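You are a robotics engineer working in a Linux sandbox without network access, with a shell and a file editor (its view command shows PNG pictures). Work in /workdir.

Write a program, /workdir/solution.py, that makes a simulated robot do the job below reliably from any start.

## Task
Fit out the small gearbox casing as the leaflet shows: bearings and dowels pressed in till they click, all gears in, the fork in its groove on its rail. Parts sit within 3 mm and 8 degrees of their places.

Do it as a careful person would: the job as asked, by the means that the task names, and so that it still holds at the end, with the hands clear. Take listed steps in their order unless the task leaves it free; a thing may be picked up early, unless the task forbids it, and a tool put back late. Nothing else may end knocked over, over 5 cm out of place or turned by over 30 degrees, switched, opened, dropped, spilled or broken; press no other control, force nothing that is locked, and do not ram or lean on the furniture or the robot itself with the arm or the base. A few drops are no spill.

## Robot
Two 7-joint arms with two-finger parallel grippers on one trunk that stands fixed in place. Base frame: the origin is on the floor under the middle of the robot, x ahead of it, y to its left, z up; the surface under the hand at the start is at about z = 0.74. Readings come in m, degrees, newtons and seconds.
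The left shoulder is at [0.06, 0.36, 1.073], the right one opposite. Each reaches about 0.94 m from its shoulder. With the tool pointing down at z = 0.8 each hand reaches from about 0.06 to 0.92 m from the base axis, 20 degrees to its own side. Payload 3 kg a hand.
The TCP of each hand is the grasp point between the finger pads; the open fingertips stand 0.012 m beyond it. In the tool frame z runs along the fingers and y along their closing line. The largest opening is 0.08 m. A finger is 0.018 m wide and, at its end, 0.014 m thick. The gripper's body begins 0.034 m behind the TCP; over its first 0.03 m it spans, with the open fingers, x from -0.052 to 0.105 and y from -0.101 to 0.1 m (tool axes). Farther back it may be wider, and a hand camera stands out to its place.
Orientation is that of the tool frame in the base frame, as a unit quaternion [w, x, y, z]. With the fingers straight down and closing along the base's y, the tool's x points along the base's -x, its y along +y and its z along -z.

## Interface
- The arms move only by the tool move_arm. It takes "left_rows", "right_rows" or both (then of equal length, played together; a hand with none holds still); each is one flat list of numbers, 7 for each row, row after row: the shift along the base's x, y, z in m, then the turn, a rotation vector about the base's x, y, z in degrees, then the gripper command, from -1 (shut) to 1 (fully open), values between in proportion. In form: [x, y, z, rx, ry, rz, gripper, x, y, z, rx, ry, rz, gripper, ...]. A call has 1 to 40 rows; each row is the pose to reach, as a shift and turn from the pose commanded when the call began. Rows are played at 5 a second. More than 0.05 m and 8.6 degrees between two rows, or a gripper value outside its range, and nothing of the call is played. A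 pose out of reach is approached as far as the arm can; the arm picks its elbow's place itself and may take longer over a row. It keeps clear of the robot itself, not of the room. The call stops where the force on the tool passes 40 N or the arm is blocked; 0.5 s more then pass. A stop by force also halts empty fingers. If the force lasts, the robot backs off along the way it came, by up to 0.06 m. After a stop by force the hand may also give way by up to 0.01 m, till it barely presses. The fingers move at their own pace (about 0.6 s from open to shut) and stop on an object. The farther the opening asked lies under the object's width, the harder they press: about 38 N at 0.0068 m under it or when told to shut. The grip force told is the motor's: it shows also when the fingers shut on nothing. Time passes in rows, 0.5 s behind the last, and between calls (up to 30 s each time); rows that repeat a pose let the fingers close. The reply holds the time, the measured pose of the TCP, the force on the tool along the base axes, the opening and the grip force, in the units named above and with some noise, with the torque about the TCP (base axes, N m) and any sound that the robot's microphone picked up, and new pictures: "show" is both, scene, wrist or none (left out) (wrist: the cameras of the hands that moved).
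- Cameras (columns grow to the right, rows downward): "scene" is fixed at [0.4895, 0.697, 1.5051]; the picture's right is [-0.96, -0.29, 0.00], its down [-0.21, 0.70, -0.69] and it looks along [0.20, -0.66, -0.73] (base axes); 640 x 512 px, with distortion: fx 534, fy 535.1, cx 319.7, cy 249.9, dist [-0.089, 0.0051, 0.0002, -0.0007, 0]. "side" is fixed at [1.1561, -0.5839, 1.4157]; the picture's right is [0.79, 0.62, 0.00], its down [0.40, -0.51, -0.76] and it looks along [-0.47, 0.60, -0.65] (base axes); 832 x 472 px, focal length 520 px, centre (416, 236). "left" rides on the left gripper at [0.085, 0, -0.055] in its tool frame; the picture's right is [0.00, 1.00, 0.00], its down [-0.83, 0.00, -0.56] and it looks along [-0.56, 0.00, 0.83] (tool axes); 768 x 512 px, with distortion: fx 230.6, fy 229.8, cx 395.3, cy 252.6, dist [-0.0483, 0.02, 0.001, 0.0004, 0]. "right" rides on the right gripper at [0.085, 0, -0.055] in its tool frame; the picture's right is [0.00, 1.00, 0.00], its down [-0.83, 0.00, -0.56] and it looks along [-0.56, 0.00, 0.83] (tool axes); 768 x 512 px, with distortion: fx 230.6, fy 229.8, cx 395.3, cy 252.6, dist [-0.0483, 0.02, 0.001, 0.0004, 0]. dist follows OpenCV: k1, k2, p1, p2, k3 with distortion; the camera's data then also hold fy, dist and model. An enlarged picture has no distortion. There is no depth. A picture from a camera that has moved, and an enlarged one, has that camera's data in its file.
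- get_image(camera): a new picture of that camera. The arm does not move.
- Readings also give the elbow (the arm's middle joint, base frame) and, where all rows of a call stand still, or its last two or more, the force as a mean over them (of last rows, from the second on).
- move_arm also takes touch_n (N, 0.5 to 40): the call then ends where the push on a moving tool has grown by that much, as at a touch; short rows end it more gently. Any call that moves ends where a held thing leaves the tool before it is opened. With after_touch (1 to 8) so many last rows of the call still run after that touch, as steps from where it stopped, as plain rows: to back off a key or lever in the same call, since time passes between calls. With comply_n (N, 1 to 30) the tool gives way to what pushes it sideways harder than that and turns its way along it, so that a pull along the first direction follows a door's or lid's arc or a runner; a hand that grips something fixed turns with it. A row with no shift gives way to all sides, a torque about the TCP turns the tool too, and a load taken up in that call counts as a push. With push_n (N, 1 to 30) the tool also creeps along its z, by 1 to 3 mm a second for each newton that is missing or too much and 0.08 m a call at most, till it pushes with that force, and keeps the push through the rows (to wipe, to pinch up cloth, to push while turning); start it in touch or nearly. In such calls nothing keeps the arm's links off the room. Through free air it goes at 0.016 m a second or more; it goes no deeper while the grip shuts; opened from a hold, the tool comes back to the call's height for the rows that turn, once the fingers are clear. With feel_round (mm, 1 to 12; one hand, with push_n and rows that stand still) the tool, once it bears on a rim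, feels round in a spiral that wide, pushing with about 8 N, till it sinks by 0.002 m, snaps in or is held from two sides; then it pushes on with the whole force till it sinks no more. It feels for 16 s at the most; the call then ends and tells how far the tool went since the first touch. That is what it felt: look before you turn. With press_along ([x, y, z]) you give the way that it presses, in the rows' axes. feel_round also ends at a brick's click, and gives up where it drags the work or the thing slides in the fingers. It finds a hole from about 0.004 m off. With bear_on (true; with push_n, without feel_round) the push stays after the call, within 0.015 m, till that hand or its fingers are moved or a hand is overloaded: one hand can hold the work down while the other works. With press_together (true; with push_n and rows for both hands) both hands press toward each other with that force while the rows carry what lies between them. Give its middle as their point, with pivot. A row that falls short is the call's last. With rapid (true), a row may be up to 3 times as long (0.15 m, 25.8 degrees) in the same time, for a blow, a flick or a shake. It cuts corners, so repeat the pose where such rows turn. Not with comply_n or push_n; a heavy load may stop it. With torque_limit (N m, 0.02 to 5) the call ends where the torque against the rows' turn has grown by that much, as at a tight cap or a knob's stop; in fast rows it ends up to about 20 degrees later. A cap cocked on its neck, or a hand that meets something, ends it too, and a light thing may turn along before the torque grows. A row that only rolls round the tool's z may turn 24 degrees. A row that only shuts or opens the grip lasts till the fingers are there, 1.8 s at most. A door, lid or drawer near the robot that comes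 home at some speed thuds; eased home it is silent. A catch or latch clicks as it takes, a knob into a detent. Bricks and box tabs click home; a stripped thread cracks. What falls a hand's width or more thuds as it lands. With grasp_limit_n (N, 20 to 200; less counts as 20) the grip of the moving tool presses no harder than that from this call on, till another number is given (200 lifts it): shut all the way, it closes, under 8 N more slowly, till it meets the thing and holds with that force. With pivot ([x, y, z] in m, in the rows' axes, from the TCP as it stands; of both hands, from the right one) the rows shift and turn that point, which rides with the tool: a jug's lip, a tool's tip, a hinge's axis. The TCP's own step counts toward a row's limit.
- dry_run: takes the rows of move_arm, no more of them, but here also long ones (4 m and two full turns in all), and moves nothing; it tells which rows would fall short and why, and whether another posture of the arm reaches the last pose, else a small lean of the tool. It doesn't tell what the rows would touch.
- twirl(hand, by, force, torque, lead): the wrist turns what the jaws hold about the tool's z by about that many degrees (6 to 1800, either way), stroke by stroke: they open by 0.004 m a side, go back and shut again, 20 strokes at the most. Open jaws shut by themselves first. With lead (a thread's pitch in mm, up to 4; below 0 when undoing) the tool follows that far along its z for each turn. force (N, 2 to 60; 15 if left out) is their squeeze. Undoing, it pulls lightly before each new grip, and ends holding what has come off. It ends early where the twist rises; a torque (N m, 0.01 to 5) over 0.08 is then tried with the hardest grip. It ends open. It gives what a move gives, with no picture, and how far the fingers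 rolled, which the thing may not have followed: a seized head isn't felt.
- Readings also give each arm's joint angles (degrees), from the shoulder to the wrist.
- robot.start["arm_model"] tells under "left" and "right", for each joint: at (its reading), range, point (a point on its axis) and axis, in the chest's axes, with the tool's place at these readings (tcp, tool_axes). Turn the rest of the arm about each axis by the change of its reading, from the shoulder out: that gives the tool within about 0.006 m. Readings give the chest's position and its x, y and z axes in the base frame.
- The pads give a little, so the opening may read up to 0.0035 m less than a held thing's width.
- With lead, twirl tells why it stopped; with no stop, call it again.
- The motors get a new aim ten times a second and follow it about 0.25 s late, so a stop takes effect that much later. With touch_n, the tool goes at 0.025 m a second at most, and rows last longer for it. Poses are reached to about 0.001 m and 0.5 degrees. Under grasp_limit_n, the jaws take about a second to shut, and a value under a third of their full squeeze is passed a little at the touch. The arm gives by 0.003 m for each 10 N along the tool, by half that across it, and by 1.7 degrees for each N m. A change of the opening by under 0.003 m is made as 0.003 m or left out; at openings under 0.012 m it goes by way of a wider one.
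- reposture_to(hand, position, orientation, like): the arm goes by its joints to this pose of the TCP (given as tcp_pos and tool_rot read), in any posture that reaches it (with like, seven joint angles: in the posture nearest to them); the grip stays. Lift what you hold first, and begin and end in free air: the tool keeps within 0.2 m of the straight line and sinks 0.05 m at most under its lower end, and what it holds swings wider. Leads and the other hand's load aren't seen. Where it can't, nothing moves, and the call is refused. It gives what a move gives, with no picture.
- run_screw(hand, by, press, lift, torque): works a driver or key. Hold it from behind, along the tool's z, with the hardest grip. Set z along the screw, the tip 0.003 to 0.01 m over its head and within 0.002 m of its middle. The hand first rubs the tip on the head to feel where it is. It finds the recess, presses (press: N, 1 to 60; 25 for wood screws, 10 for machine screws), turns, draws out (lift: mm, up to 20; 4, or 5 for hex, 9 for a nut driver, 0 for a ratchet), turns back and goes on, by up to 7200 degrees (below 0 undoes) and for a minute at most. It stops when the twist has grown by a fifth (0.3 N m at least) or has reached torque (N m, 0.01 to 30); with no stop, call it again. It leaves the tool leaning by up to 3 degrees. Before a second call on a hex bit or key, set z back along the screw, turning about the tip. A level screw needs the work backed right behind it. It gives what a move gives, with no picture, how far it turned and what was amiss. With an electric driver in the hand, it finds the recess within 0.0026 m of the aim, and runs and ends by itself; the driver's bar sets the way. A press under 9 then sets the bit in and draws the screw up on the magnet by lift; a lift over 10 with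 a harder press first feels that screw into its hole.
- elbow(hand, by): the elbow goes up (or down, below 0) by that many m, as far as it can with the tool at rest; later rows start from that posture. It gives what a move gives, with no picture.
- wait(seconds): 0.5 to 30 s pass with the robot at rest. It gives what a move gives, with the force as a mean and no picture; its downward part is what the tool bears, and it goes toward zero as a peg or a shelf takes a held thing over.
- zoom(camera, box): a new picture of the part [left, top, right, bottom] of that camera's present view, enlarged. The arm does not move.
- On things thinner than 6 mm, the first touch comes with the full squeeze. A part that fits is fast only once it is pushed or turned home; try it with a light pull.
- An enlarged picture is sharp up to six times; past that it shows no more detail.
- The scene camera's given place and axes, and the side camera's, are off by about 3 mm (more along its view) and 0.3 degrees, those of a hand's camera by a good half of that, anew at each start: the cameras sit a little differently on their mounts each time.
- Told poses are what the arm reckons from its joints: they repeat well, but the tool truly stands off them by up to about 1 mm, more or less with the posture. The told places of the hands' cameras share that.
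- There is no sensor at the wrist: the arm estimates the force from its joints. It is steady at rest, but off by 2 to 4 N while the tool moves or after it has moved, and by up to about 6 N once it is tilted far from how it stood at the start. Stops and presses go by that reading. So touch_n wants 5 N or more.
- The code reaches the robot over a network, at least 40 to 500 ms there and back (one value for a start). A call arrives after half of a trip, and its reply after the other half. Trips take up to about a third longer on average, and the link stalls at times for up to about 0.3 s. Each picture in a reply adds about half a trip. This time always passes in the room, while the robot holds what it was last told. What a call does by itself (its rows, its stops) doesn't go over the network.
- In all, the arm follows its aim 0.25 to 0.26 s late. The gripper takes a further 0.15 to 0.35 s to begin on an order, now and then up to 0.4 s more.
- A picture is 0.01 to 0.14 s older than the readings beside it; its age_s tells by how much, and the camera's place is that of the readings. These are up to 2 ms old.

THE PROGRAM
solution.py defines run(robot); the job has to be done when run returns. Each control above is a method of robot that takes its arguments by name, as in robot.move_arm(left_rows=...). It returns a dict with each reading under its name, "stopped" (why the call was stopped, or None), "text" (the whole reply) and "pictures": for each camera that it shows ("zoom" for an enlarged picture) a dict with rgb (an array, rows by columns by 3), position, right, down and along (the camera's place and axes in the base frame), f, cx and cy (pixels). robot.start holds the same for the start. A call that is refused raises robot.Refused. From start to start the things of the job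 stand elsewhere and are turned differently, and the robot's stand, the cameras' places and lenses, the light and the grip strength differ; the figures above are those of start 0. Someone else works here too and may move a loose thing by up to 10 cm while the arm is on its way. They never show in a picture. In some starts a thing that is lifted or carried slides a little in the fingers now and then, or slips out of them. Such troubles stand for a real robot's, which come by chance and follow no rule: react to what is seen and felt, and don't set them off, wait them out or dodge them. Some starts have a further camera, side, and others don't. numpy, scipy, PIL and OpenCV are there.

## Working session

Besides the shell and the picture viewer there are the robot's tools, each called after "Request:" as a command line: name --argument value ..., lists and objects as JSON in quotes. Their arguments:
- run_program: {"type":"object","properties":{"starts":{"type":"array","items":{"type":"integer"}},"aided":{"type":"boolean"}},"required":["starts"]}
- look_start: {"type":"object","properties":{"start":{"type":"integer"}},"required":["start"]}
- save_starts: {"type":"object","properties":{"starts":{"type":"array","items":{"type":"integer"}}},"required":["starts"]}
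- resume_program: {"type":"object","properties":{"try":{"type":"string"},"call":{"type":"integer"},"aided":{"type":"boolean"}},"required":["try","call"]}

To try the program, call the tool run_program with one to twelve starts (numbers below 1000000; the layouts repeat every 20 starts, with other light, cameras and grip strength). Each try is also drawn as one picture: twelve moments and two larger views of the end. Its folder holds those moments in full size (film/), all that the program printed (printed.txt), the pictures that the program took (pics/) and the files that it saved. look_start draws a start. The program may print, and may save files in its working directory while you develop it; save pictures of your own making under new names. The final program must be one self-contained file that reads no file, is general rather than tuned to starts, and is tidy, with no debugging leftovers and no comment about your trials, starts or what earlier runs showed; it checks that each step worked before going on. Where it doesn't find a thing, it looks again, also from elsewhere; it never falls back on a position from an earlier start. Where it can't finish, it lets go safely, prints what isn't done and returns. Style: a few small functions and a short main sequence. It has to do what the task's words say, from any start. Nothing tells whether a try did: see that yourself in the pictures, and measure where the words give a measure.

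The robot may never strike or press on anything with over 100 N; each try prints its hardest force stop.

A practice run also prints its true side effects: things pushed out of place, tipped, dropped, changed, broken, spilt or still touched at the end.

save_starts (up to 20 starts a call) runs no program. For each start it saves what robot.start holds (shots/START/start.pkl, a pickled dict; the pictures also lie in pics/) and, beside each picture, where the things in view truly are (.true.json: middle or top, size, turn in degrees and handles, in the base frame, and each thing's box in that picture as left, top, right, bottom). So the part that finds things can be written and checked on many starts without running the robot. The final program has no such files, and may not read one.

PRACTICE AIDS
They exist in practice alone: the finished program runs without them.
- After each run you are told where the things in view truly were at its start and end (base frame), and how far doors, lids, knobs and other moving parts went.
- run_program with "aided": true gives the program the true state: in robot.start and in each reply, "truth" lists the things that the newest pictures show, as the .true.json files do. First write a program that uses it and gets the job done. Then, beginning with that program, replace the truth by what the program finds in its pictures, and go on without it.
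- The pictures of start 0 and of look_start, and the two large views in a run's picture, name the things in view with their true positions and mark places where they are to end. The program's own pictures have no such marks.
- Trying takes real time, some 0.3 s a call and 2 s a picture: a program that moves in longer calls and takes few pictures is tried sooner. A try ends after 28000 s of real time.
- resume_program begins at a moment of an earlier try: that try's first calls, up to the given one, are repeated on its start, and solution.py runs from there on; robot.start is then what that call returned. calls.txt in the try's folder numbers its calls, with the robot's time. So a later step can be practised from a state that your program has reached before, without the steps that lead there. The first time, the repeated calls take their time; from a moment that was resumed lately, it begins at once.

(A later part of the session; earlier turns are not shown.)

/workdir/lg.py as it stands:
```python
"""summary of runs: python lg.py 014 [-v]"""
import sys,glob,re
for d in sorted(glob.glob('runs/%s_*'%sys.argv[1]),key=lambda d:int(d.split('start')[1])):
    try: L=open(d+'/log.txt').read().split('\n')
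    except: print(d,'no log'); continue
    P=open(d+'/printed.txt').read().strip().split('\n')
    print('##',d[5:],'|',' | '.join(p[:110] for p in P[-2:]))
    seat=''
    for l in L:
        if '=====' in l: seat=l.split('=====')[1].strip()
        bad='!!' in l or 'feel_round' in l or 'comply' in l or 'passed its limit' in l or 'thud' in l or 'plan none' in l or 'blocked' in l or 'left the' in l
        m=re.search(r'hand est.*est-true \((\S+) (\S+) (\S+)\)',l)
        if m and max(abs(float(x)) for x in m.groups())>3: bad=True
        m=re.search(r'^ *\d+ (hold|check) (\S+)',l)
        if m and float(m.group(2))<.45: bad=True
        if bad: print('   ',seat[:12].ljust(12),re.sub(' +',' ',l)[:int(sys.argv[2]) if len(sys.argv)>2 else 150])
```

```bash
cd /workdir && ls && cat src/[a-h]_*.py | wc && cat show.sh && python lg.py 030 150 | head -80
```

```text
__pycache__
am.py
ba.py
ba2.py
build.py
ccal.py
dev.py
drops.py
ds.py
dv.py
e1.py
e10.py
e11.py
e2.py
e3.py
e4.py
e5.py
e6.py
e7.py
e8.py
e9.py
ed.py
edge.py
fcal.py
fdiag.py
feval.pkl
feval.py
fix.pkl
fset.py
hev.py
ikfit.py
ins.py
ins2.py
ins3.py
lg.py
lib0.py
m1.png
m2.png
mont.py
mount19.npy
mount19b.npy
o1.txt
p1.txt
p2.txt
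pcal.py
pics
runs
shots
show.sh
sol_014.py
solution.py
src
src_v1
src_v2
src_v3
src_v4
src_v5
src_v6
src_v7
start0
t1.py
t10.py
t11.pkl
t11.py
t12.py
t13.py
t14.py
t2.py
t3.py
t4.py
t5.py
t6.py
t7.pkl
t7.py
t8.py
t9.py
tab.py
tarm.py
tdet.py
tlay.py
tomo.py
tplan.py
x1.py
x2.py
x3.py
x4.py
   1824   11511   91181
#!/bin/bash
grep -v " pic " runs/$1/log.txt | awk -v a=$2 -v b=$3 '$1>=a && $1<=b' | sed 's/  */ /g; s/the force on the tool changed by as much as was asked.*/touch/; s/; the commanded pose.*//; s/stopped in row/stop/; s/ g [0-9.]* q [^ ]*//; s/push_n,feel_round,press_along/FEEL/; s/the \(left\|right\) tool went since the first touch/went/' | cut -c1-${4:-200}
## 030_start181 | All parts are fitted. | fitted 12 clock 677.9 cpu 65 calls 363
    middle beari  143 mv l 4 at (574.9 54.9 807.9) err (-0.27 -0.19 -23.4) 0.00 F (0.00 0.30 -0.10) w 35.40 g 0.10 q [-5,40,36,114,-36,39,-21] stopped in row 2 (left h
    far dowel     467 plan none
    far dowel     501 plan none
## 030_start183 | All parts are fitted. | fitted 12 clock 590.4 cpu 65 calls 334
## 030_start184 | All parts are fitted. | fitted 12 clock 541.0 cpu 80 calls 342
    red bearing   59 !! the red bearing is no longer where it was seen
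## 030_start186 | All parts are fitted. | fitted 12 clock 568.6 cpu 76 calls 355
## 030_start187 | WRONG near dowel 153.2 90 | fitted 9 clock 1164.4 cpu 397 calls 447
    third bearin  154 mv r 12 at (661.0 -273.4 845.4) err (-14.3 -133.0 8.1) 14.74 F (-0.70 -0.70 -0.50) w 0.00 g 24.80 q [-3,29,11,115,-9,37,-16] stopped in row 5 (ri
    third bearin  154 !! again: the hand was stopped on its way
    third bearin  154 !! the hand was stopped on its way
    ring magnet   206 !! the ring magnet is no longer where it was seen
    reverse gear  323 mv r 16 at (715.3 -177.7 871.0) err (5.9 -37.6 -6.6) 19.67 F (-0.30 -2.10 0.00) w 0.00 g 24.00 q [20,36,-5,97,4,47,68] stopped in row 13 (right h
    reverse gear  323 !! again: the hand was stopped on its way
    reverse gear  323 !! the hand was stopped on its way
    selector rai  489 mv r 7 at (798.1 -363.5 784.4) err (0.28 0.38 9.8) 0.00 F (-0.60 -1.60 1.80) w 16.20 g 0.00 q [20,53,-21,92,24,22,5] stopped in row 7 (right hand
    selector rai  489 !! the hand was stopped on its way
    selector rai  502 mv r 7 at (799.8 -363.2 784.9) err (1.26 0.71 10.3) 0.00 F (0.20 -1.20 1.30) w 15.70 g 0.00 q [19,53,-20,91,22,23,6] stopped in row 7 (right hand
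    selector rai  502 !! the hand was stopped on its way
    selector rai  515 mv r 7 at (802.4 -364.2 782.7) err (1.27 0.62 8.0) 0.00 F (0.50 -0.90 0.50) w 15.90 g 0.10 q [18,53,-19,91,21,21,8] stopped in row 7 (right hand)
    selector rai  515 !! the hand was stopped on its way
    selector rai  539 mv r 13 at (798.6 -364.1 776.9) err (-0.69 0.07 0.26) 0.00 F (0.00 -0.70 2.70) w 15.90 g 0.00 q [-3,52,-1,94,-52,7,-117] stopped in row 13 (right
    selector rai  539 !! the hand was stopped on its way
    selector rai  553 plan none
    selector rai  553 !! there is no room to take the selector rail
    selector rai  594 mv r 17 at (801.3 -373.8 879.2) err (0.61 -0.01 4.55) 0.00 F (1.30 -0.10 -2.00) w 79.70 g 0.20 q [-16,49,16,76,7,58,-99] stopped in row 17 (right
    selector rai  631 plan none
    selector rai  636 !! the selector rail is no longer where it was seen
    selector rai  731 !! the selector rail is no longer where it was seen
    selector rai  812 !! no selector rail was found
    selector rai  848 plan none
    selector rai  848 !! there is no room to take the selector rail
    selector rai  917 !! no selector rail was found
    selector rai  980 !! no selector rail was found
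    selector rai  997 plan none
    selector rai  997 !! there is no room to take the selector rail
    selector rai  1098 !! no selector rail was found
    selector rai  1157 !! no selector rail was found
## 030_start189 | All parts are fitted. | fitted 12 clock 766.5 cpu 101 calls 390
    selector for  430 !! the selector fork is no longer where it was seen
    far dowel     576 plan none
    far dowel     624 hand est (469.2 -2.67 856.1) tilt 1.58 low 92.65 est-true (0.17 -1.67 3.09) true tilt 0.00
## 030_start191 | All parts are fitted. | fitted 12 clock 626.5 cpu 62 calls 362
    far dowel     458 plan none
## 030_start194 | All parts are fitted. | fitted 12 clock 515.3 cpu 69 calls 326
    far dowel     458 mv l 5 push_n,feel_round,press_along at (687.5 41.4 810.1) err (-1.40 0.30 -4.90) 0.00 F (1.10 -1.00 0.80) w 9.00 g 30.00 q [25,44,3,96,-10,32,35
## 030_start197 | All parts are fitted. | fitted 12 clock 629.2 cpu 77 calls 364
    red bearing   112 mv r 10 push_n,press_along at (729.2 56.9 792.6) err (3.79 -0.73 -1.27) 0.00 F (-0.80 -1.70 4.20) w 0.00 g 0.20 q [26,69,11,50,-12,62,-39] heard:
## 030_start245 | All parts are fitted. | fitted 12 clock 613.1 cpu 94 calls 368
    layshaft      226 plan none
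    near dowel    542 plan none
## 030_start265 | All parts are fitted. | fitted 12 clock 769.3 cpu 112 calls 387
    layshaft      264 plan none
    layshaft      314 plan none
    near dowel    684 plan none
## 030_start285 | All parts are fitted. | fitted 12 clock 1976.8 cpu 754 calls 687
    layshaft      283 plan none
    layshaft      348 !! the layshaft is no longer where it was seen
    layshaft      383 plan none
    layshaft      392 !! the layshaft is no longer where it was seen
    layshaft      480 !! the layshaft is no longer where it was seen
    layshaft      544 !! the layshaft is no longer where it was seen
    layshaft      690 !! the layshaft is no longer where it was seen
    layshaft      1476 !! no layshaft was found
    far dowel     1756 plan none
    far dowel     1788 plan none
```

```bash
cd /workdir && cat src/d_arm.py src/e_plan.py
```

```text
DOWN = np.diag([-1.0, 1, -1])
ZOOM_WIDE, ZOOM_FINGERS = (175, 28, 615, 321), (245, 250, 545, 450)
PLAIN_POSTURE = [-18, -40, 0, 162, 0, 58, -18]
JOINT_MARGINS = [(35, 25, 35, 42, 35, 35, 35), (35, 25, 35, 12, 35, 35, 35)]
STRETCHED_ELBOW = 24
# Edges of a fully open finger's pad, in the tool frame, and their dark sides.
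PAD_EDGES = [((8.25, 49.75, 7.68), (8.34, 49.71, -4.73), -1), ((7.12, 48.39, -5.64), (-8.31, 48.32, -5.69), -1),
             ((-9.4, 47.31, -5.32), (-9.06, 40.38, -5.28), -1), ((8.2, 47.74, 10.01), (8.13, 39.44, 9.81), 1)]


def tool_rot(coords):
    """The tool's axes from the last three of: x, y, z, lean about x and y, and yaw."""
    coords = np.asarray(coords, float)
    return turn(coords[..., 3:] * (1, 1, 0)) @ turn(coords[..., 5:] * UP) @ DOWN


class Ear:
    """Tells whether a press fit has clicked home, and how many have popped loose without clicking again."""

    def __init__(self):
        self.clicked, self.loosened = False, 0

    def listen(self, reply):
        for sound in re.findall('snap|click|pop', ' '.join(re.findall('heard:.*', reply['text']))):
            self.clicked = sound != 'pop'
            self.loosened = max(0, self.loosened + (-1 if self.clicked else 1))


class Arm:
    """One arm: its readings, motions, camera, and how comfortably it reaches a pose."""

    def __init__(self, robot, side, ear):
        self.robot, self.side, self.sign, self.ear = robot, side, 1 if side == 'left' else -1, ear
        model = robot.start['arm_model'][side]
        chest = Pose(1000 * np.array(robot.start['chest position']), np.transpose(robot.start['chest axes']))
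        self.joints = list(zip(np.array(model['axis']) @ chest.rot.T, chest(1000 * np.array(model['point']))))
        self.zero, self.limits = np.array(model['at']), np.array(model['range']).T
        self.limits[0, 3] = STRETCHED_ELBOW
        self.home = chest * Pose(1000 * np.array(model['tcp']), np.transpose(model['tool_axes']))
        self.shoulder = self.joints[0][1]
        self.rest = Pose(self.shoulder + (300, 100 * self.sign, -50), DOWN)
        self.lens = robot.get_image(camera=side)['pictures'][side]
        self.biases = [View(self.lens).tool.pos - 1000 * np.array(robot.start[side + '_tcp_pos'])]
        self.eye_fix, self.opening, self.plan, self.shunned = np.zeros(3), 80.0, None, []
        self.read(robot.start)

    def read(self, reply, aim=None):
        """Takes in the readings. They are coarser than the arm's moves, so an aim that they bear out is kept."""
        own = {name.removeprefix(self.side + '_'): value for name, value in reply.items()}
        self.told, self.angles, self.force = 1000 * np.array(own['tcp_pos']), own['joint angles'], own['ft_force']
        self.width, self.squeeze = 1000 * own['grip_width'], own['grasp_force']
        self.pose = Pose(self.told + np.median(self.biases[-9:], 0),
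                         Rotation.from_quat(np.roll(own['tool_rot'], -1)).as_matrix())
        if aim and np.linalg.norm(aim.pos - self.pose.pos) < 1 and not reply['stopped']:
            self.pose.pos = aim.pos
        if aim and aim.angle_to(self.pose) < 1.3:
            self.pose.rot = aim.rot
        if aim and 'out of reach' in reply['text']:
            self.shunned.append(aim)
        self.ear.listen(reply)
        self.reply = reply  #D

    def coords(self, pose):
        """Position, lean and yaw of a tool pose, with the yaw counted within the wrist's range."""
        across = np.cross(-UP, pose.axis)
        lean = unit(across) * np.degrees(np.arctan2(np.linalg.norm(across), -pose.axis[2]))
        yaw = Pose(rot=turn(-lean) @ pose.rot @ DOWN).yaw
        middle = self.middle_yaw(pose.pos)
        return np.array([*pose.pos, *lean[:2], middle + (yaw - middle + 180) % 360 - 180])

    def middle_yaw(self, pos):
        out = pos - self.shoulder
        return np.degrees(np.arctan2(out[..., 1], out[..., 0])) - 45 * self.sign

    def forward(self, angles):
        """The TCP, the tool's axes and the Jacobian for each row of joint angles."""
        rot, pos, axes, points = np.tile(np.eye(3), (len(angles), 1, 1)), np.zeros(3), [], []
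        for (axis, point), angle in zip(self.joints, (angles - self.zero).T):
            axes.append(rot @ axis)
            points.append(rot @ point + pos)
            rot = rot @ turn(np.outer(angle, axis))
            pos = points[-1] - rot @ point
        tcp = rot @ self.home.pos + pos
        return tcp, rot @ self.home.rot, np.dstack([np.cross(axes, tcp - points) / 300, axes]).transpose(1, 2, 0)

    def rehearse(self, goals, height=TABLE_Z + 180, starts=None, angles=None):
        """Works out the way up to a height, across and down to each goal, with the joints moving as little as may be.

        Gives each way's strain, which is 0 where the joints keep well off their limits and far over 1 out of reach, and
        the joint angles at its end.
        """
        first, last = np.broadcast_arrays(*(np.array([self.coords(p) for p in poses])
                                            for poses in (starts or [self.pose], goals)))
        angles = np.zeros((len(last), 7)) + (self.angles if angles is None else angles)
        up, across = (c + np.outer(np.maximum(height - c[:, 2], 0), np.eye(6)[2]) for c in (first, last))
        legs = (first, up, 4), (up, across, 19), (across, last, 5), (last, last, 3)
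        nearness = []
        for aims in np.concatenate([np.linspace(*leg)[1:] for leg in legs]):
            tcp, rot, jacobian = self.forward(angles)
            twist = Rotation.from_matrix(tool_rot(aims) @ rot.swapaxes(1, 2)).as_rotvec()
            error = np.c_[(aims[:, :3] - tcp) / 300, twist]
            square = jacobian @ jacobian.swapaxes(1, 2) + 0.001 * np.eye(6)
            step = jacobian.swapaxes(1, 2) @ np.linalg.solve(square, error[..., None])
            angles = np.clip(angles + np.degrees(step[..., 0]), *self.limits)
            nearness.append(1 - (np.abs(angles[:, None] - self.limits) / JOINT_MARGINS).min((1, 2)))
        wound = np.abs(last[:, 5] - self.middle_yaw(last[:, :3])) / 35 - 3.9
        flipping = np.clip(np.abs(angles[:, 4]) / 45 - 1, 0, 2) * (angles[:, 5] < 25)
        strain = 6 * np.clip(np.max([nearness[-1], 2 * np.max(nearness[3:], 0) - 1, wound], 0), 0, 2) ** 3
        strain += 2 * flipping + 300 * np.clip(np.linalg.norm(error, axis=1) - 0.005, 0, 1)
        for pose in self.shunned:
            strain += np.linalg.norm((last - self.coords(pose)) / (90, 90, 90, 15, 15, 45), axis=1) < 1
        return strain, angles

    def strain(self, pose):
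        return self.rehearse([pose])[0][0]

    def effort(self, pose):
        """A small cost for the way to a pose."""
        change = self.coords(pose) - self.coords(self.pose)
        return np.linalg.norm(change[:3]) / 1500 + np.linalg.norm(change[3:]) / 400

    def way(self, start, end, step):
        """The poses after start up to end, at most a step and 7 degrees apart."""
        first, change = self.coords(start), self.coords(end) - self.coords(start)
        count = int(np.ceil(max(np.linalg.norm(change[:3]) / step, np.linalg.norm(change[3:]) / 7, 1)))
        return [Pose(c[:3], tool_rot(c)) for c in first + np.outer(np.arange(1, count + 1) / count, change)]

    def play(self, poses, **options):
        """Plays one row for each pose; tells whether it ran to the end."""
        shifts = [(p.pos - self.pose.pos) / 1000 for p in poses]
        turns = Rotation.from_matrix([p.rot @ self.pose.rot.T for p in poses]).as_rotvec(degrees=True)
        rows = np.c_[shifts, turns, np.full(len(poses), np.clip(self.opening / 40 - 1, -1, 1))]
        reply = self.robot.move_arm(**{self.side + '_rows': rows.ravel().tolist()}, **options)
        self.read(reply, poses[-1])
        log_play(self, poses, options)  #D
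        return not reply['stopped']

    def move(self, *stops, step=40, **options):
        """Goes through these poses and comes to rest; tells whether nothing stopped it."""
        poses = [p for start, end in zip((self.pose, *stops), stops) for p in self.way(start, end, step)] + [stops[-1]]
        return all(self.play(self.way(self.pose, poses[i], 45) + poses[i + 1:i + 18], **options)
                   for i in range(0, len(poses), 18))

    def at(self, pose, slack):
        return np.linalg.norm(pose.pos - self.pose.pos) < slack and self.pose.angle_to(pose) < slack

    def go(self, *stops, step=40):
        """Goes through these poses and takes out what error is left at the last."""
        if not self.move(*stops, step=step):
            raise Trouble('the hand was stopped on its way')
        if not self.at(stops[-1], 1) and not (self.move(stops[-1], step=10) and self.at(stops[-1], 4)):
            raise Trouble('the hand did not get where it was to go')

    def twisted(self):
        return abs(self.angles[2]) > 60

    def untwist(self):
        """Takes up a plain posture at the rest pose, if there is a way to it."""
        orientation = np.roll(Rotation.from_matrix(self.rest.rot).as_quat(), 1).tolist()
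        with contextlib.suppress(self.robot.Refused):
            self.read(self.robot.reposture_to(hand=self.side, position=(self.rest.pos / 1000).tolist(),
                                              orientation=orientation, like=PLAIN_POSTURE))
        note('untwisted', self.side, self.angles)  #D

    def lower(self, pose, step=2, touch=12):
        """Goes slowly till it is there or meets something; tells whether it got there."""
        free = self.force
        for _ in range(4):
            before = self.pose
            if self.move(pose, step=step, touch_n=touch) or self.at(before, 1.5) or self.let_slip():
                break
            if np.linalg.norm(np.subtract(self.force, free)) > 8:
                break
        return self.at(pose, 1.5)

    def push_down(self, force, rows=10, wiggle=0):
        """Presses down with that force, while the tool goes round a circle of that radius."""
        ring = [self.pose.shifted(wiggle * turn(a * UP)[0]) for a in np.linspace(0, 360, rows - 2)]
        self.play(ring + [self.pose] * 2, push_n=float(force), press_along=[0, 0, -1])

    def let_slip(self):
        return self.plan is not None and self.width < 3

    def set_opening(self, opening):
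        """Opens or shuts the fingers and waits till they are there."""
        self.opening = opening
        for _ in range(3):
            self.play([self.pose] * 2)
            if abs(self.width - opening) < 2.5 or opening == 0 and self.squeeze > 15:
                break

    def picture(self, box):
        reply = self.robot.zoom(camera=self.side, box=[float(v) for v in box])
        self.ear.listen(reply)
        view = View(reply['pictures']['zoom'], self.eye_fix)
        self.pose = view.tool
        self.biases.append(view.tool.pos - self.told)
        return view

    def look(self, pts, margin=8):
        """An enlarged picture that takes in these points."""
        seen = (self.pose.inv()(pts) - CAMERA_AT) @ CAMERA_AXES.T
        depth = np.maximum(seen[:, 2:], 10)
        uv = (self.lens['cx'], self.lens['cy']) + self.lens['f'] * seen[:, :2] / depth
        pad, size = self.lens['f'] * margin / depth.mean(), np.array(self.lens['rgb'].shape[1::-1])
        half = np.array([1.5, 1]) * np.clip(((np.ptp(uv, axis=0) / 2 + pad) / (1.5, 1)).max(), 43, 170)
        middle = np.clip((uv.min(0) + uv.max(0)) / 2, half, size - half)
        return self.picture((*(middle - half), *(middle + half)))

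    def calibrate(self):
        """Finds how the camera sits from where it sees the open fingers; tells whether it saw them well."""
        self.eye_fix = np.zeros(3)
        view = self.picture(ZOOM_FINGERS)
        pads = [placed(np.vstack([line(np.multiply(a, (1, k, 1)), np.multiply(b, (1, k, 1)), 1, k * dark, step=1.2)
                                  for a, b, dark in PAD_EDGES]), view.tool) for k in (1, -1)]
        sights = [unit(pad[:, :3].mean(0) - view.eye) for pad in pads]
        shift = np.linalg.lstsq(np.vstack([np.eye(3) - np.outer(s, s) for s in sights]),
                                np.hstack([view.sweep(pad, 6) for pad in pads]), rcond=None)[0]
        for reach in (0.6, 0.4, 0.3, 0.3):
            across, off, clear = view.find_edges(placed(np.vstack(pads), Pose(shift)), reach)
            weight = clear / (1 + (2 * off / reach) ** 2)
            shift += np.linalg.lstsq(across * weight[:, None], off * weight, rcond=None)[0]
        self.eye_fix = -shift @ view.tool.rot
        note('calib', self.side, self.eye_fix, [w.mean() for w in np.split(weight, 2)])  #D
        return min(w.mean() for w in np.split(weight, 2)) > 0.45


class Relief:
    """The height of everything on the bench, on a millimetre grid in the casing's frame."""

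    CORNER, SIZE = np.array([-450, -800]), (900, 1600)

    def __init__(self, casing, parts, target=None):
        self.frame = casing.inv()
        bare = np.zeros(self.SIZE, np.float32)
        for x0, x1, y0, y1, top in FIXTURES:
            (i0, j0), (i1, j1) = self.cells((x0, y0)), self.cells((x1, y1))
            bare[i0:i1 + 1, j0:j1 + 1] = top
        wall = [self.cells(WALL)[:, ::-1].astype(np.int32)]
        cv2.polylines(cv2.fillPoly(bare, wall, 27), wall, True, 55.7, 9)
        for r, _, top, _, x, y in sorted(CASING.solids.tolist(), key=lambda solid: solid[2]):
            cv2.circle(bare, self.cells((x, y))[::-1].tolist(), round(r), top, -1)
        others = self.with_parts(bare, [part for part in parts if part is not target])
        likely, nearest = LEAFLET[:2]
        self.maps = {1: self.widened(self.with_parts(others, [target] if target else []), 1, likely),
                     3: self.widened(others, 3, nearest), 8: self.widened(others, 8, nearest)}

    def cells(self, pts):
        return np.clip(np.rint(np.asarray(pts)[..., :2] - self.CORNER).astype(int), 0, np.subtract(self.SIZE, 1))

    def with_parts(self, heights, parts):
        heights = heights.copy()
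        for part in parts:
            pts = (self.frame * part.pose)(part.kind.cloud)
            np.maximum.at(heights, tuple(self.cells(pts).T), pts[:, 2])
        return heights

    def widened(self, heights, margin, leaflet_foot):
        heights = cv2.dilate(heights, cv2.getStructuringElement(cv2.MORPH_ELLIPSE, (2 * margin + 1,) * 2))
        y0, y1, lean, top = LEAFLET[2:]
        slope = np.minimum((np.arange(self.SIZE[0]) + self.CORNER[0] - leaflet_foot) / lean, top)
        band = heights[:, y0 - self.CORNER[1]:y1 - self.CORNER[1]]
        np.maximum(band, slope[:, None], out=band)
        return heights

    def gaps(self, pose, pts, margin):
        """How far these points, placed at that pose, stand above what lies within the margin around them."""
        pts = (self.frame * pose)(pts)
        return pts[:, 2] - self.maps[margin][tuple(self.cells(pts).T)]

    def gap(self, pose, pts, margin):
        return float(self.gaps(pose, pts, margin).min())

    def has_room(self, part):
        """Whether a part could be at its pose without lying deep in something else."""
        return np.mean(self.gaps(part.pose, part.kind.cloud, 1) < -8) < 0.2

    def crowding(self, tool, opening):
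        """A cost that grows as the hand comes near things beside it."""
        return sum(weight * np.clip(-self.gap(tool, hand_points(opening), margin) / 4, 0, 1)
                   for margin, weight in ((1, 30), (3, 1.2), (8, 0.4)))

    def free_spots(self, near, room=32):
        """Places all over the board that have that much room on all sides, those close to a point first."""
        x0, x1, y0, y1, top = np.add(FIXTURES[0], 0.8 * room * np.array([1, -1, 1, -1, 0]))
        grid = np.array([(x, y, top) for x in spaced(x0, x1, 10) for y in spaced(y0, y1, 10)])
        spots, area = [], disc(room, 0.1, 6, filled=True)
        for spot in sorted(self.frame.inv()(grid), key=lambda spot: np.linalg.norm(spot - near)):
            if all(apart(spot, other) > 35 for other in spots) and self.gap(Pose(spot), area, 8) > 0:
                spots.append(spot)
        if not spots:
            raise Trouble('there is no free place on the board')
        return spots


TIP_GAP, FINGER_PLAY, FORK_RUN = 0.7, 6, 28


class Plan(NamedTuple):
    """How a part gets to a seat: the tool's pose at the pick, the part in the tool, and the part in the casing."""

    cost: float
    arm: Arm
    kind: Kind
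    pick: Pose
    hold: Pose
    seat: Seat
    home: Pose


def flipped(kind, pose):
    return pose * Pose(kind.shape.height * UP, turn((180, 0, 0)))


def unrolled(pose):
    """The same place of a round part, with its y axis level."""
    return Pose(pose.pos, leaning(pose.heading, pose.tilt))


def grips(part):
    """Part poses and tool poses that pinch the part across its axis, with the tool's pitch against that axis."""
    kind = part.kind
    poses = [part.pose if kind is FORK or part.pose.tilt < 3 else unrolled(part.pose)]
    if kind.two_way:
        poses.append(flipped(kind, poses[0]))
    for pose in poses:
        pitches = [p for p in range(-85, 86, 5) if abs(p) < max(pose.tilt + 5, 21) and (p % 10 == 0 or abs(p) > 50)]
        for pitch in pitches:
            for spin in range(0, 360, 15):
                over_plate = 7 * (kind is FORK and 15 < spin % 180 < 165)
                tool = pose * Pose((kind.grip + over_plate) * UP, leaning(spin, pitch) @ DOWN)
                if tool.tilt > 139 and abs(tool.rot[2, 1]) < 0.25:
                    yield pose, tool, pitch


def contact(kind, hold):
    """The length of the part's side that the pads bear on when they hold it so."""
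    x, _, z = hold(np.outer(np.arange(1, kind.shape.height, 0.5), UP)).T
    return 0.5 * np.count_nonzero((np.abs(x) < 8) & (z > -5) & (z < 11.5))


def pinches(relief, part):
    """The ways to pinch a part where it lies: cost, tool pose, the part in the tool, and a name for that hold."""
    kind, opening = part.kind, part.kind.width + FINGER_PLAY
    for number, (pose, tool, pitch) in enumerate(grips(part)):
        tool = tool.raised(max(0, TIP_GAP - relief.gap(tool, hand_points(opening), 1)))
        hold = tool.inv() * pose
        bite, lean = contact(kind, hold), (180 - tool.tilt) / 40
        if bite >= 2.5:
            weak = 4 / bite + (kind in SHAFTS) * max(0, 11 - bite) / 3
            awkward = lean + 0.6 * lean ** 2 + 10 * tool.rot[2, 1] ** 2
            hidden_prongs = (kind is FORK) * max(0, -hold.rot[0, 0])
            cost = weak + awkward + hidden_prongs + relief.crowding(tool, opening)
            yield cost, tool, hold, number if kind is FORK else pitch


def picks(arm, options):
    """The arm's best pinch for each hold: cost, tool pose, the part in the tool, and the joint angles."""
    best = {}
    for (cost, tool, hold, name), strain, angles in zip(options, *arm.rehearse([option[1] for option in options])):
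        cost += strain + arm.effort(tool)
        if cost < best.get(name, (8,))[0]:
            best[name] = cost, tool, hold, angles
    return best.values()


def shortfall(relief, tool, kind):
    """How far above the pose that has the part home the fingers must let go."""
    return max(0.5, TIP_GAP - relief.gap(tool, hand_points(kind.width + FINGER_PLAY), 1))


def places(relief, casing, seat, hold):
    """The cost and the part's pose in the casing for each turn at which a part held so can go into its seat."""
    for spin in [0] if seat.kind is FORK else range(0, 360, 15):
        home = seat.pose * Pose(rot=turn(spin * UP))
        tool = casing * home * hold.inv()
        short = shortfall(relief, tool, seat.kind)
        if seat.mouth - seat.foot - short > np.clip(seat.kind.shape.height / 5, 2.5, 5):
            crowding = relief.crowding(tool.raised(short), seat.kind.width + FINGER_PLAY)
            yield short / 15 + crowding + 0.6 * ((180 - tool.tilt) / 45) ** 2, home


def plans(arms, options, relief, casing, seats):
    """All workable ways to take a part by one of these pinches to one of these seats."""
    for arm in arms if options else ():
        ways = [(Plan(cost + more, arm, seat.kind, pick, hold, seat, home), pick, casing * home * hold.inv(), angles)
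                for cost, pick, hold, angles in picks(arm, options)
                for seat in seats for more, home in places(relief, casing, seat, hold)]
        if ways:
            own, starts, goals, angles = zip(*ways)
            for plan, goal, strain in zip(own, goals, arm.rehearse(goals, starts=starts, angles=angles)[0]):
                if strain < 6:
                    yield plan._replace(cost=plan.cost + strain + plan.pick.angle_to(goal) / 800)
```

```bash
cd /workdir && cat src/f_bench.py src/h_main.py src/z_debug.py
```

```text
SIGHT = unit(CAMERA_AXES[2] - 0.33 * CAMERA_AXES[1])
SURVEY = [(-45, y, 12) for y in range(-380, 480, 170)]


def levelled(pose, pivot):
    """The pose without its tilt; the pivot, a point of its own frame, stays where it is."""
    rot = turn(pose.yaw * UP)
    return Pose(pose(pivot) - rot @ pivot, rot)


def at_rest(kind, pose):
    """The pose made exactly upright or lying where it is nearly so."""
    middle = kind.core.mean(0)
    for tilt in (0, 90):
        if abs(pose.tilt - tilt) < (10 if kind is DOWEL else 110 / kind.size):
            rot = turn(unit(np.cross(UP, pose.axis)) * (tilt - pose.tilt)) @ pose.rot
            return Pose(pose(middle) - rot @ middle, rot)
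    return None


class Bench:
    """What is known of the casing and the parts, and the moving and looking that keep it up to date."""

    def __init__(self, robot):
        self.ear = Ear()
        self.arms = [Arm(robot, side, self.ear) for side in ('left', 'right')]
        self.casing, self.loose, self.filled = None, [], []
        self.lost, self.drops, self.doubted = None, [], []
        self.sides, self.refused = itertools.cycle((90, -90, 180, 0)), robot.Refused

    def part_in(self, seat):
        return Part(seat.kind, self.casing * seat.pose)

    @property
    def fitted(self):
        return [self.part_in(seat) for seat in self.filled]

    @property
    def wanted(self):
        return [seat.kind for seat in JOB if seat not in self.filled]

    def relief(self, target=None):
        return Relief(self.casing, self.loose + self.fitted, target)

    def screens(self, arm, but=None):
        """What may stand between the arm's camera and a thing."""
        return [(hand_screen(round(arm.width)), arm.pose), (CASING, self.casing), (Blocks, self.casing)] + [
            (part.kind.shape, part.pose) for part in self.loose + self.fitted
            if part is not but and apart(part.middle, arm.pose.pos) < 160]

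    def travel(self, arm, goal, load=None):
        """Brings an arm to a pose over everything in between; the other arm stands back first."""
        for other in self.arms:
            if other is not arm and goal is not arm.rest and not other.at(other.rest, 10):
                self.travel(other, other.rest)
        stops = [goal]
        if self.casing:
            relief, pts = self.relief(), hand_points(round(max(arm.width, arm.opening)))
            pts = pts if load is None else np.vstack([pts, load])
            least = max(p.pos[2] - relief.gap(p, pts, 8) for p in [arm.pose] + arm.way(arm.pose, goal, 15)) + 18
            extra = np.arange(0, 200, 30)
            height = least + extra[np.argmin(arm.rehearse([goal] * len(extra), least + extra)[0] + extra / 150)]
            corners = [p.raised(height - p.pos[2]) for p in (arm.pose, goal) if p.pos[2] < height - 2]
            stops = [p for p in corners for _ in range(2)] + stops
        arm.go(*stops, step=40 if load is None else 30)

    def go_to_best(self, options, arms=None, opening=80, lift=0, target=None):
        """Brings the arm that suits over the cheapest of these costs and tool poses; gives the arm and that pose."""
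        for arm in self.arms:
            if arm.twisted():
                self.travel(arm, arm.rest)
                arm.untwist()
        relief, (costs, tools) = self.relief(target), zip(*options)
        costs = np.add(costs, [relief.crowding(tool, opening) for tool in tools])
        totals = [(cost + arm.effort(tool) + 1.5 * (arm not in (arms or self.arms)), arm, tool) for arm in self.arms
                  for cost, tool in zip(costs + arm.rehearse(tools)[0], tools)]
        total, arm, tool = cheapest(totals)
        if total > 10:
            raise Trouble('the place is out of reach')
        arm.opening = opening
        self.travel(arm, tool.raised(lift))
        return arm, tool

    def view_of(self, target, distance, yaw=0, lean=0, arms=None):
        """Looks at a point from that far off, with the hand at about that yaw and lean."""
        options = []
        for more_yaw, more_lean in itertools.product(range(-180, 180, 30), (0, 15)):
            rot = leaning(yaw + more_yaw, -lean - more_lean) @ DOWN
            tool = Pose(target - rot @ (CAMERA_AT + distance * SIGHT), rot)
            options.append((abs(more_yaw) / 60 + more_lean / 20, tool))
        arm, _ = self.go_to_best(options, arms)
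        return arm, arm.picture(ZOOM_WIDE)

    def start(self):
        """Calibrates the cameras, finds the casing and surveys the parts."""
        for arm in self.arms:
            for shift in ((0, 0, 0), (-60, 0, 0), (-40, -120 * arm.sign, 30), (100, -60 * arm.sign, 0), (0, 0, 0)):
                if arm.calibrate():
                    break
                self.travel(arm, arm.rest.shifted(shift))
        self.find_casing()
        for spot in SURVEY:
            self.inspect(self.casing(spot), 300, 210)
        wanted = self.wanted
        self.search(lambda: all(len(self.noted(kind, 0.8)) >= wanted.count(kind) for kind in wanted), rounds=1)

    def find_casing(self):
        for arm, x, y in ((0, 535, 0), (1, 535, -150), (0, 535, 200), (1, 650, -100), (0, 400, 100)):
            self.travel(self.arms[arm], Pose((x, y, TABLE_Z + 350), DOWN))
            pose, quality = find_casing(self.arms[arm].picture(ZOOM_WIDE))
            note('casing', pose.pos, pose.yaw, quality)  #D
            if quality > 0.4:
                self.casing = levelled(pose, 50 * UP)
                _, view = self.view_of(self.casing(45 * UP), 190)
                if self.refit_casing(view, 50 * UP, [(CASING, self.casing)], slack=2):
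                    return
        raise Trouble('the casing was not found')

    def refit_casing(self, view, pivot, screens, slack=1):
        """Places the casing anew from a picture, truest at the pivot; tells whether the picture bore it out."""
        def fit_from(x, y, yaw_spread=2):
            reaches = (1.8 * slack, 1.2 * slack, 0.7 * slack, 0.4 * slack, 0.3)
            return fit([view], CASING, self.casing.shifted((x, y, 0)), (2, 2, 1.5, 0.25, 0.25, yaw_spread),
                       Pose(self.casing(pivot)), screens, reaches)

        pose, quality = fit_from(0, 0, 0.5)
        if quality < 0.35:
            moved = max(itertools.starmap(fit_from, itertools.product(range(-6, 7, 3), repeat=2)), key=by_quality)
            note('refit wide', quality, moved[1])  #D
            pose, quality = moved if moved[1] > 1.25 * quality else (pose, quality)
        note('refit', pose(pivot) - self.casing(pivot), pose.yaw, pose.tilt, quality)  #D
        show('casing', view, CASING, pose, screens)  #D
        if quality > 0.25:
            self.casing = levelled(pose, pivot)
        return quality > 0.25

    def look_at_casing(self, arm, seat):
        """Measures the casing around a seat from where the hand stands."""
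        near = CASING.edges[np.linalg.norm(CASING.edges[:, :3] - seat.entry, axis=1) < 110, :3]
        if len(near):
            view = arm.look(self.casing(near), margin=4)
            held = [(arm.plan.kind.shape, arm.pose * arm.plan.hold)] if arm.plan else []
            self.refit_casing(view, seat.entry, self.screens(arm) + held)

    def parts_in(self, view, target, radius):
        """The loose parts around a point of a picture. Only kinds that are not all accounted for are searched for."""
        finder, fitted, wanted = Finder(view, self.casing, target, radius), self.fitted, self.wanted
        stood = [self.part_in(hole) for hole in HOLES]
        found = finder.again(hint for hint in self.loose + stood if hint.kind in wanted)
        sure = [p.kind for p in found + [p for p in self.loose if not view.shows(p.middle)] if p.score > 0.85]
        missing = {kind for kind in wanted if sure.count(kind) < wanted.count(kind)}
        found += finder.search(missing - {self.lost}, fitted + found)
        if self.lost in missing:
            inside = any(in_casing(self.casing.inv()(drop), 45) for drop in self.drops)
            found += finder.search([self.lost], fitted + found, Relief(self.casing, fitted), inside)
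        for part in found:
            borne_out = any(part.same_as(old) and np.linalg.norm(old.eye - view.eye) > 50 for old in self.loose)
            part.score += 0.1 * (borne_out - sum(map(part.same_as, self.doubted)))
        return finder.choose(found, fitted)

    def inspect(self, target, distance, radius, **approach):
        """Looks for loose parts around a point and notes them; gives the arm, the picture and the parts seen."""
        arm, view = self.view_of(target, distance, **approach)
        seen = self.parts_in(view, target, radius)
        for part in self.loose:
            if distance < 250 and apart(part.middle, target) < 90:
                part.score -= 0.2
        for part in seen:
            same = [old for old in self.loose if part.covers(old, view.eye) or old.covers(part, view.eye)]
            if distance < 250 or all(old.score < part.score for old in same):
                self.loose = [old for old in self.loose if old not in same] + [part]
        self.loose = [part for part in self.loose if part.score > 0.55]
        show_parts(self, view, seen)  #D
        return arm, view, seen

    def noted(self, kind, least=0.55):
        """The sightings of a kind, those first that are clear and near where one has fallen."""
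        return sorted((p for p in self.loose if p.kind is kind and p.score > least),
                      key=lambda p: sum(min(apart(p.middle, drop) / 600, 0.3) for drop in self.drops[-1:]) - p.score)

    def tidy(self):
        """Forgets what went wrong before, and the sightings that clearer ones leave no part for."""
        self.ear.clicked, self.lost, self.drops, self.doubted = False, None, [], []
        self.loose = [part for part in self.loose
                      if len(self.noted(part.kind, part.score + 0.1)) < self.wanted.count(part.kind)]

    def lose(self, part):
        """Notes that a part may have fallen from where it was."""
        self.lost = part.kind
        self.drops.append(part.middle)

    def doubt(self, part):
        """Counts it against a sighting that it did not stand a closer test."""
        part.score = min(part.score, 1) - 0.2
        self.doubted.append(part)

    def search(self, enough, rounds=3):
        """Looks where something fell or was missed, then all over the bench from other sides, till there is enough."""
        last = self.drops[-1:] or [part.middle for part in self.doubted[:1]]
        spots = [(spot * (1, 1, 0) + (TABLE_Z + 20) * UP, yaw) for spot in last for yaw in (0, 90, -90)]
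        for yaw, shift in ((180, (-10, 85, 0)), (0, (110, 0, 0)), (90, (-100, 40, 0)))[:rounds]:
            spots += [(self.casing(np.add(spot, shift)), yaw) for spot in SURVEY]
        for spot, yaw in spots:
            if not enough():
                with contextlib.suppress(Trouble):
                    self.inspect(spot, 260, 210, yaw=yaw)

    def locate(self, seat):
        """Finds a part for that seat and makes sure of it from close by; gives the arm, its picture and the part."""
        for attempt in range(6):
            self.search(lambda: self.noted(seat.kind, 0.55 if attempt else 0.8), rounds=3 if attempt else 0)
            for noted in self.noted(seat.kind)[:1]:
                ends = np.array([noted.middle, self.casing(seat.pose.pos)])
                nearer = min(self.arms, key=lambda arm: np.linalg.norm(ends - arm.shoulder, axis=1).max())
                yaw, lean = next(self.sides) if attempt else 0, 18 * (seat.kind is RAIL or attempt % 3 == 2)
                with contextlib.suppress(Trouble):
                    arm, view, seen = self.inspect(noted.middle, 190, 140, yaw=yaw, lean=lean, arms=[nearer])
                    for part in seen:
                        if part.kind is seat.kind and np.linalg.norm(part.middle - noted.middle) < 25:
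                            return arm, view, part
                self.doubt(noted)
            self.lost = seat.kind
        self.doubted = []
        raise Trouble(f'no {seat.kind.name} was found')

    def look_close(self, arm, part, earlier):
        """Measures a part from where the hand stands, together with earlier pictures; gives the new picture."""
        kind = part.kind
        view, screens = arm.look(part.pose(kind.shape.skin)), self.screens(arm, part)

        def fit_from(about_x, about_y, reach=6):
            lean = turn(np.array([about_x, about_y, 0]) * 300 / kind.size)
            start = Pose(part.middle, lean) * Pose(-part.middle) * part.pose
            start = start.shifted(view.sweep(view.visible(kind.shape, start, screens), reach))
            return fit([view], kind.shape, start, [2 * reach / 3] * 3 + [4] * 3, screens=screens)

        def borne_out(result):
            checks = [fit([old], kind.shape, result[0], [0.3] * 6, None, screens[1:], (0.8,)) for old in earlier]
            return sum(map(by_quality, [result, *checks]))

        pose, quality = fit_from(0, 0, 3)
        if quality < 0.9 * kind.usual:
            leant = itertools.starmap(fit_from, itertools.product(range(-2, 3), repeat=2))
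            note('close wide', quality / kind.usual)  #D
            pose, quality = max([(pose, quality), *leant], key=borne_out)
        note('close', kind.name, quality / kind.usual, pose(kind.core.mean(0)) - part.middle, pose.tilt)  #D
        show('close', view, kind.shape, pose, screens)  #D
        if quality < 0.6 * kind.usual:
            self.doubt(part)
            raise Trouble(f'the {kind.name} is no longer where it was seen')
        views = [*earlier, view]
        pose, _ = fit(views, kind.shape, pose, (2, 2, 2, 4, 4, 4), screens=screens[1:])
        if at_rest(kind, pose):
            pose, _ = fit(views, kind.shape, at_rest(kind, pose), (1, 1, 1, 0.02, 0.02, 3), screens=screens[1:])
        part.pose = pose
        compare('part', self, arm, kind, pose)  #D
        return view


def fit_seat(bench, seat):
    """Tries till the seat has its part, pressed home where it has to be; tells whether it has."""
    bench.tidy()
    for _ in range(14):
        note('=====', seat.name)  #D
        try:
            if seat not in bench.filled:
                put_in(bench, seat)
            if seat in bench.filled:
                if seat.press:
                    press(bench, seat)
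                press_loosened(bench)
                return True
        except (Trouble, bench.refused) as trouble:
            note('!!', str(trouble))  #D
            print(f'{seat.name}: {trouble}')
            recover(bench)
    return False


def run(robot):
    bench, left = Bench(robot), list(JOB)
    watch(bench, robot)  #D
    try:
        bench.start()
        while left and fit_seat(bench, left[0]):
            left.pop(0)
    except (Trouble, robot.Refused) as trouble:
        print(trouble)
    for arm in bench.arms:
        with contextlib.suppress(Trouble, robot.Refused):
            bench.travel(arm, arm.rest)
    print('Not done: ' + ', '.join(seat.name for seat in left) if left else 'All parts are fitted.')
    finish(bench)  #D


import pickle, time
DBG = dict(n=0, truth={}, t0=time.process_time(), clock=0)
TRUE_NAME = {'ring magnet': 'ring magnet', 'final drive wheel': 'final drive wheel', 'layshaft': 'two-gear layshaft', 'reverse gear': 'reverse gear', 'drive shaft': 'grooved drive shaft', 'selector fork': 'bronze selector fork', 'selector rail': 'selector rail', 'red bearing': 'red-sealed bearing', 'small bearing': 'small sealed bearing', 'dowel': 'locating dowel'}
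LOG = open('log.txt', 'w', buffering=1)
def fmt(x):
    if isinstance(x, (str, bool, np.bool_)) or x is None: return str(x)
    if np.ndim(x): return '(' + ' '.join('%.1f' % v if abs(v) > 5 else '%.2f' % v for v in x) + ')'
    return '%.2f' % x
def note(*a): LOG.write('%5.0f ' % DBG['clock'] + ' '.join(map(fmt, a)) + '\n')
class Spy:
    def __init__(s, robot): s.robot = robot
    def __getattr__(s, k):
        v = getattr(s.robot, k)
        if k not in ('move_arm', 'zoom'): return v
        def f(**kw):
            r = v(**kw); DBG['clock'] = r.get('clock', DBG['clock']); DBG['calls'] = DBG.get('calls', 0) + 1
            if k == 'zoom': DBG['truth'] = r.get('truth', []); DBG['pic'] = r['pictures']['zoom']; DBG['z'] = DBG.get('z', 0) + 1
            return r
        return f
def watch(bench, robot):
    DBG['bench'] = bench
    for a in bench.arms: a.robot = Spy(robot)
def log_play(arm, poses, options):
    r = arm.reply
    extra = [l[:150] for l in r['text'].split('\n') if not l.startswith(('clock', 'left_', 'right_', 'chest', 'right joints', 'left joints', 'stops so', 'truth', 'it sank'))]
    err = arm.told + np.median(arm.biases[-9:], 0) - poses[-1].pos
    DBG.setdefault('moves', []).append((DBG['clock'], arm.side, [pz(p) for p in poses], arm.angles, list(options)))
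    if options or extra or np.abs(err).max() > 1.5:
        note('   mv', arm.side[0], str(len(poses)), ','.join(options), 'at', arm.pose.pos, 'err', err, arm.pose.angle_to(poses[-1]), 'F', r[arm.side + '_ft_force'], 'w', arm.width, 'g', arm.squeeze, 'q', str([round(a) for a in arm.angles]).replace(' ', ''), ' | '.join(extra))
def overlay(view, E, im=None):
    im = view.rgb.copy() if im is None else im
    for u in view.project(E[:, :3]): cv2.circle(im, tuple((u * 16).astype(int).tolist()), 18, (0, 255, 0), -1, cv2.LINE_AA, 4)
    return im
def keep(tag, im, data):
    DBG['n'] += 1; name = 'd%03d_%s' % (DBG['n'], tag); cv2.imwrite(name + '.jpg', im[:, :, ::-1]); note('      pic', name, 'call', str(DBG['calls'] + 2))
    DBG.setdefault('data', {})[name] = dict(data, P={k: v for k, v in DBG['pic'].items() if k != 'rgb'}, z=DBG['z'], truth=DBG['truth'])
    pickle.dump(DBG['data'], open('data.pkl', 'wb'))
def pz(p): return (p.pos, p.rot)
def show(tag, view, shape, pose, screens):
    b = DBG['bench']
    keep(tag, overlay(view, view.visible(shape, pose, screens)), dict(pose=pz(pose), eye=view.eye, casing=pz(b.casing), width=[a.width for a in b.arms], tools=[pz(a.pose) for a in b.arms], hold=DBG.get('hold')))
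def show_parts(bench, view, seen):
    im = view.rgb.copy()
    for p in seen:
        overlay(view, view.visible(p.kind.shape, p.pose)[::2], im); u = view.project(p.middle).astype(int)
        cv2.putText(im, '%s %.2f' % (p.kind.name[:12], p.score), (int(u[0]) - 30, int(u[1]) - 25), 0, 0.45, (255, 255, 0), 1, cv2.LINE_AA)
    note('seen', '; '.join('%s %.2f %s t%.0f' % (p.kind.name, p.score, fmt(bench.casing.inv()(p.middle)), p.pose.tilt) for p in seen))
    keep('seen', im, dict(eye=view.eye, casing=pz(bench.casing)))
def compare(tag, bench, arm, kind, pose):
    c = pose([20, 0, 14] if kind is FORK else [0, 0, round(kind.shape.height + 0.6) / 2])
    T = [t for t in DBG['truth'] if t['name'] == TRUE_NAME[kind.name]]
    low = pose(kind.cloud); low = (low[:, 2] - ground(bench.casing, low)).min()
    msg = ['  ', tag, 'est', c, 'tilt', pose.tilt, 'low', low]
    if T and tag != 'over':
        t = min(T, key=lambda t: np.linalg.norm(np.array(t['centre']) * 1000 - c)); msg += ['est-true', c - np.array(t['centre']) * 1000, 'true tilt', t['tilt']]
    note(*msg)
def note_plan(bench, p):
    if p is None: return note('plan none')
    place = bench.casing * p.home * p.hold.inv()
    note('plan %.1f %s pick(y%.0f t%.0f) place(y%.0f t%.0f) -> %s contact %.1f' % (p.cost, p.arm.side[0], p.arm.coords(p.pick)[5], 180 - p.pick.tilt, p.arm.coords(place)[5], 180 - place.tilt, p.seat.name, contact(p.seat.kind, p.hold)))
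def note_hold(arm, kind, hold, pose, frame, quality):
    d = frame.inv() * pose * (arm.pose * hold).inv() * frame
    DBG['hold'] = (kind.name, pz(hold))
    note('hold', quality / kind.usual, 'shift', d.pos, 'rot', Rotation.from_matrix(d.rot).as_rotvec(degrees=True), 'w', arm.width)
    compare('hand', DBG['bench'], arm, kind, pose)
def verdict(bench):
    a = bench.arms[0]; T = []
    for cam in ('scene', 'left', 'right'): T += a.robot.get_image(camera=cam).get('truth', [])
    if not T: return
    for s in JOB:
        c = (bench.casing * s.pose)([20, 0, 14] if s.kind is FORK else [0, 0, round(s.kind.shape.height + 0.6) / 2]) - s.press * UP
        own = [(np.linalg.norm(np.array(t['centre']) * 1000 - c), t.get('tilt', 0)) for t in T if t['name'] == TRUE_NAME[s.kind.name]]
        e, tilt = min(own + [(999, 0)])
        if e > 3 or 5 < tilt < 175: print('WRONG', s.name, '%.1f' % e, tilt)
def finish(bench):
    verdict(bench)
    pickle.dump(DBG['moves'], open('moves.pkl', 'wb'))
    print('fitted', len(bench.fitted), 'clock', DBG['clock'], 'cpu %.0f' % (time.process_time() - DBG['t0']), 'calls', DBG['calls'])
```

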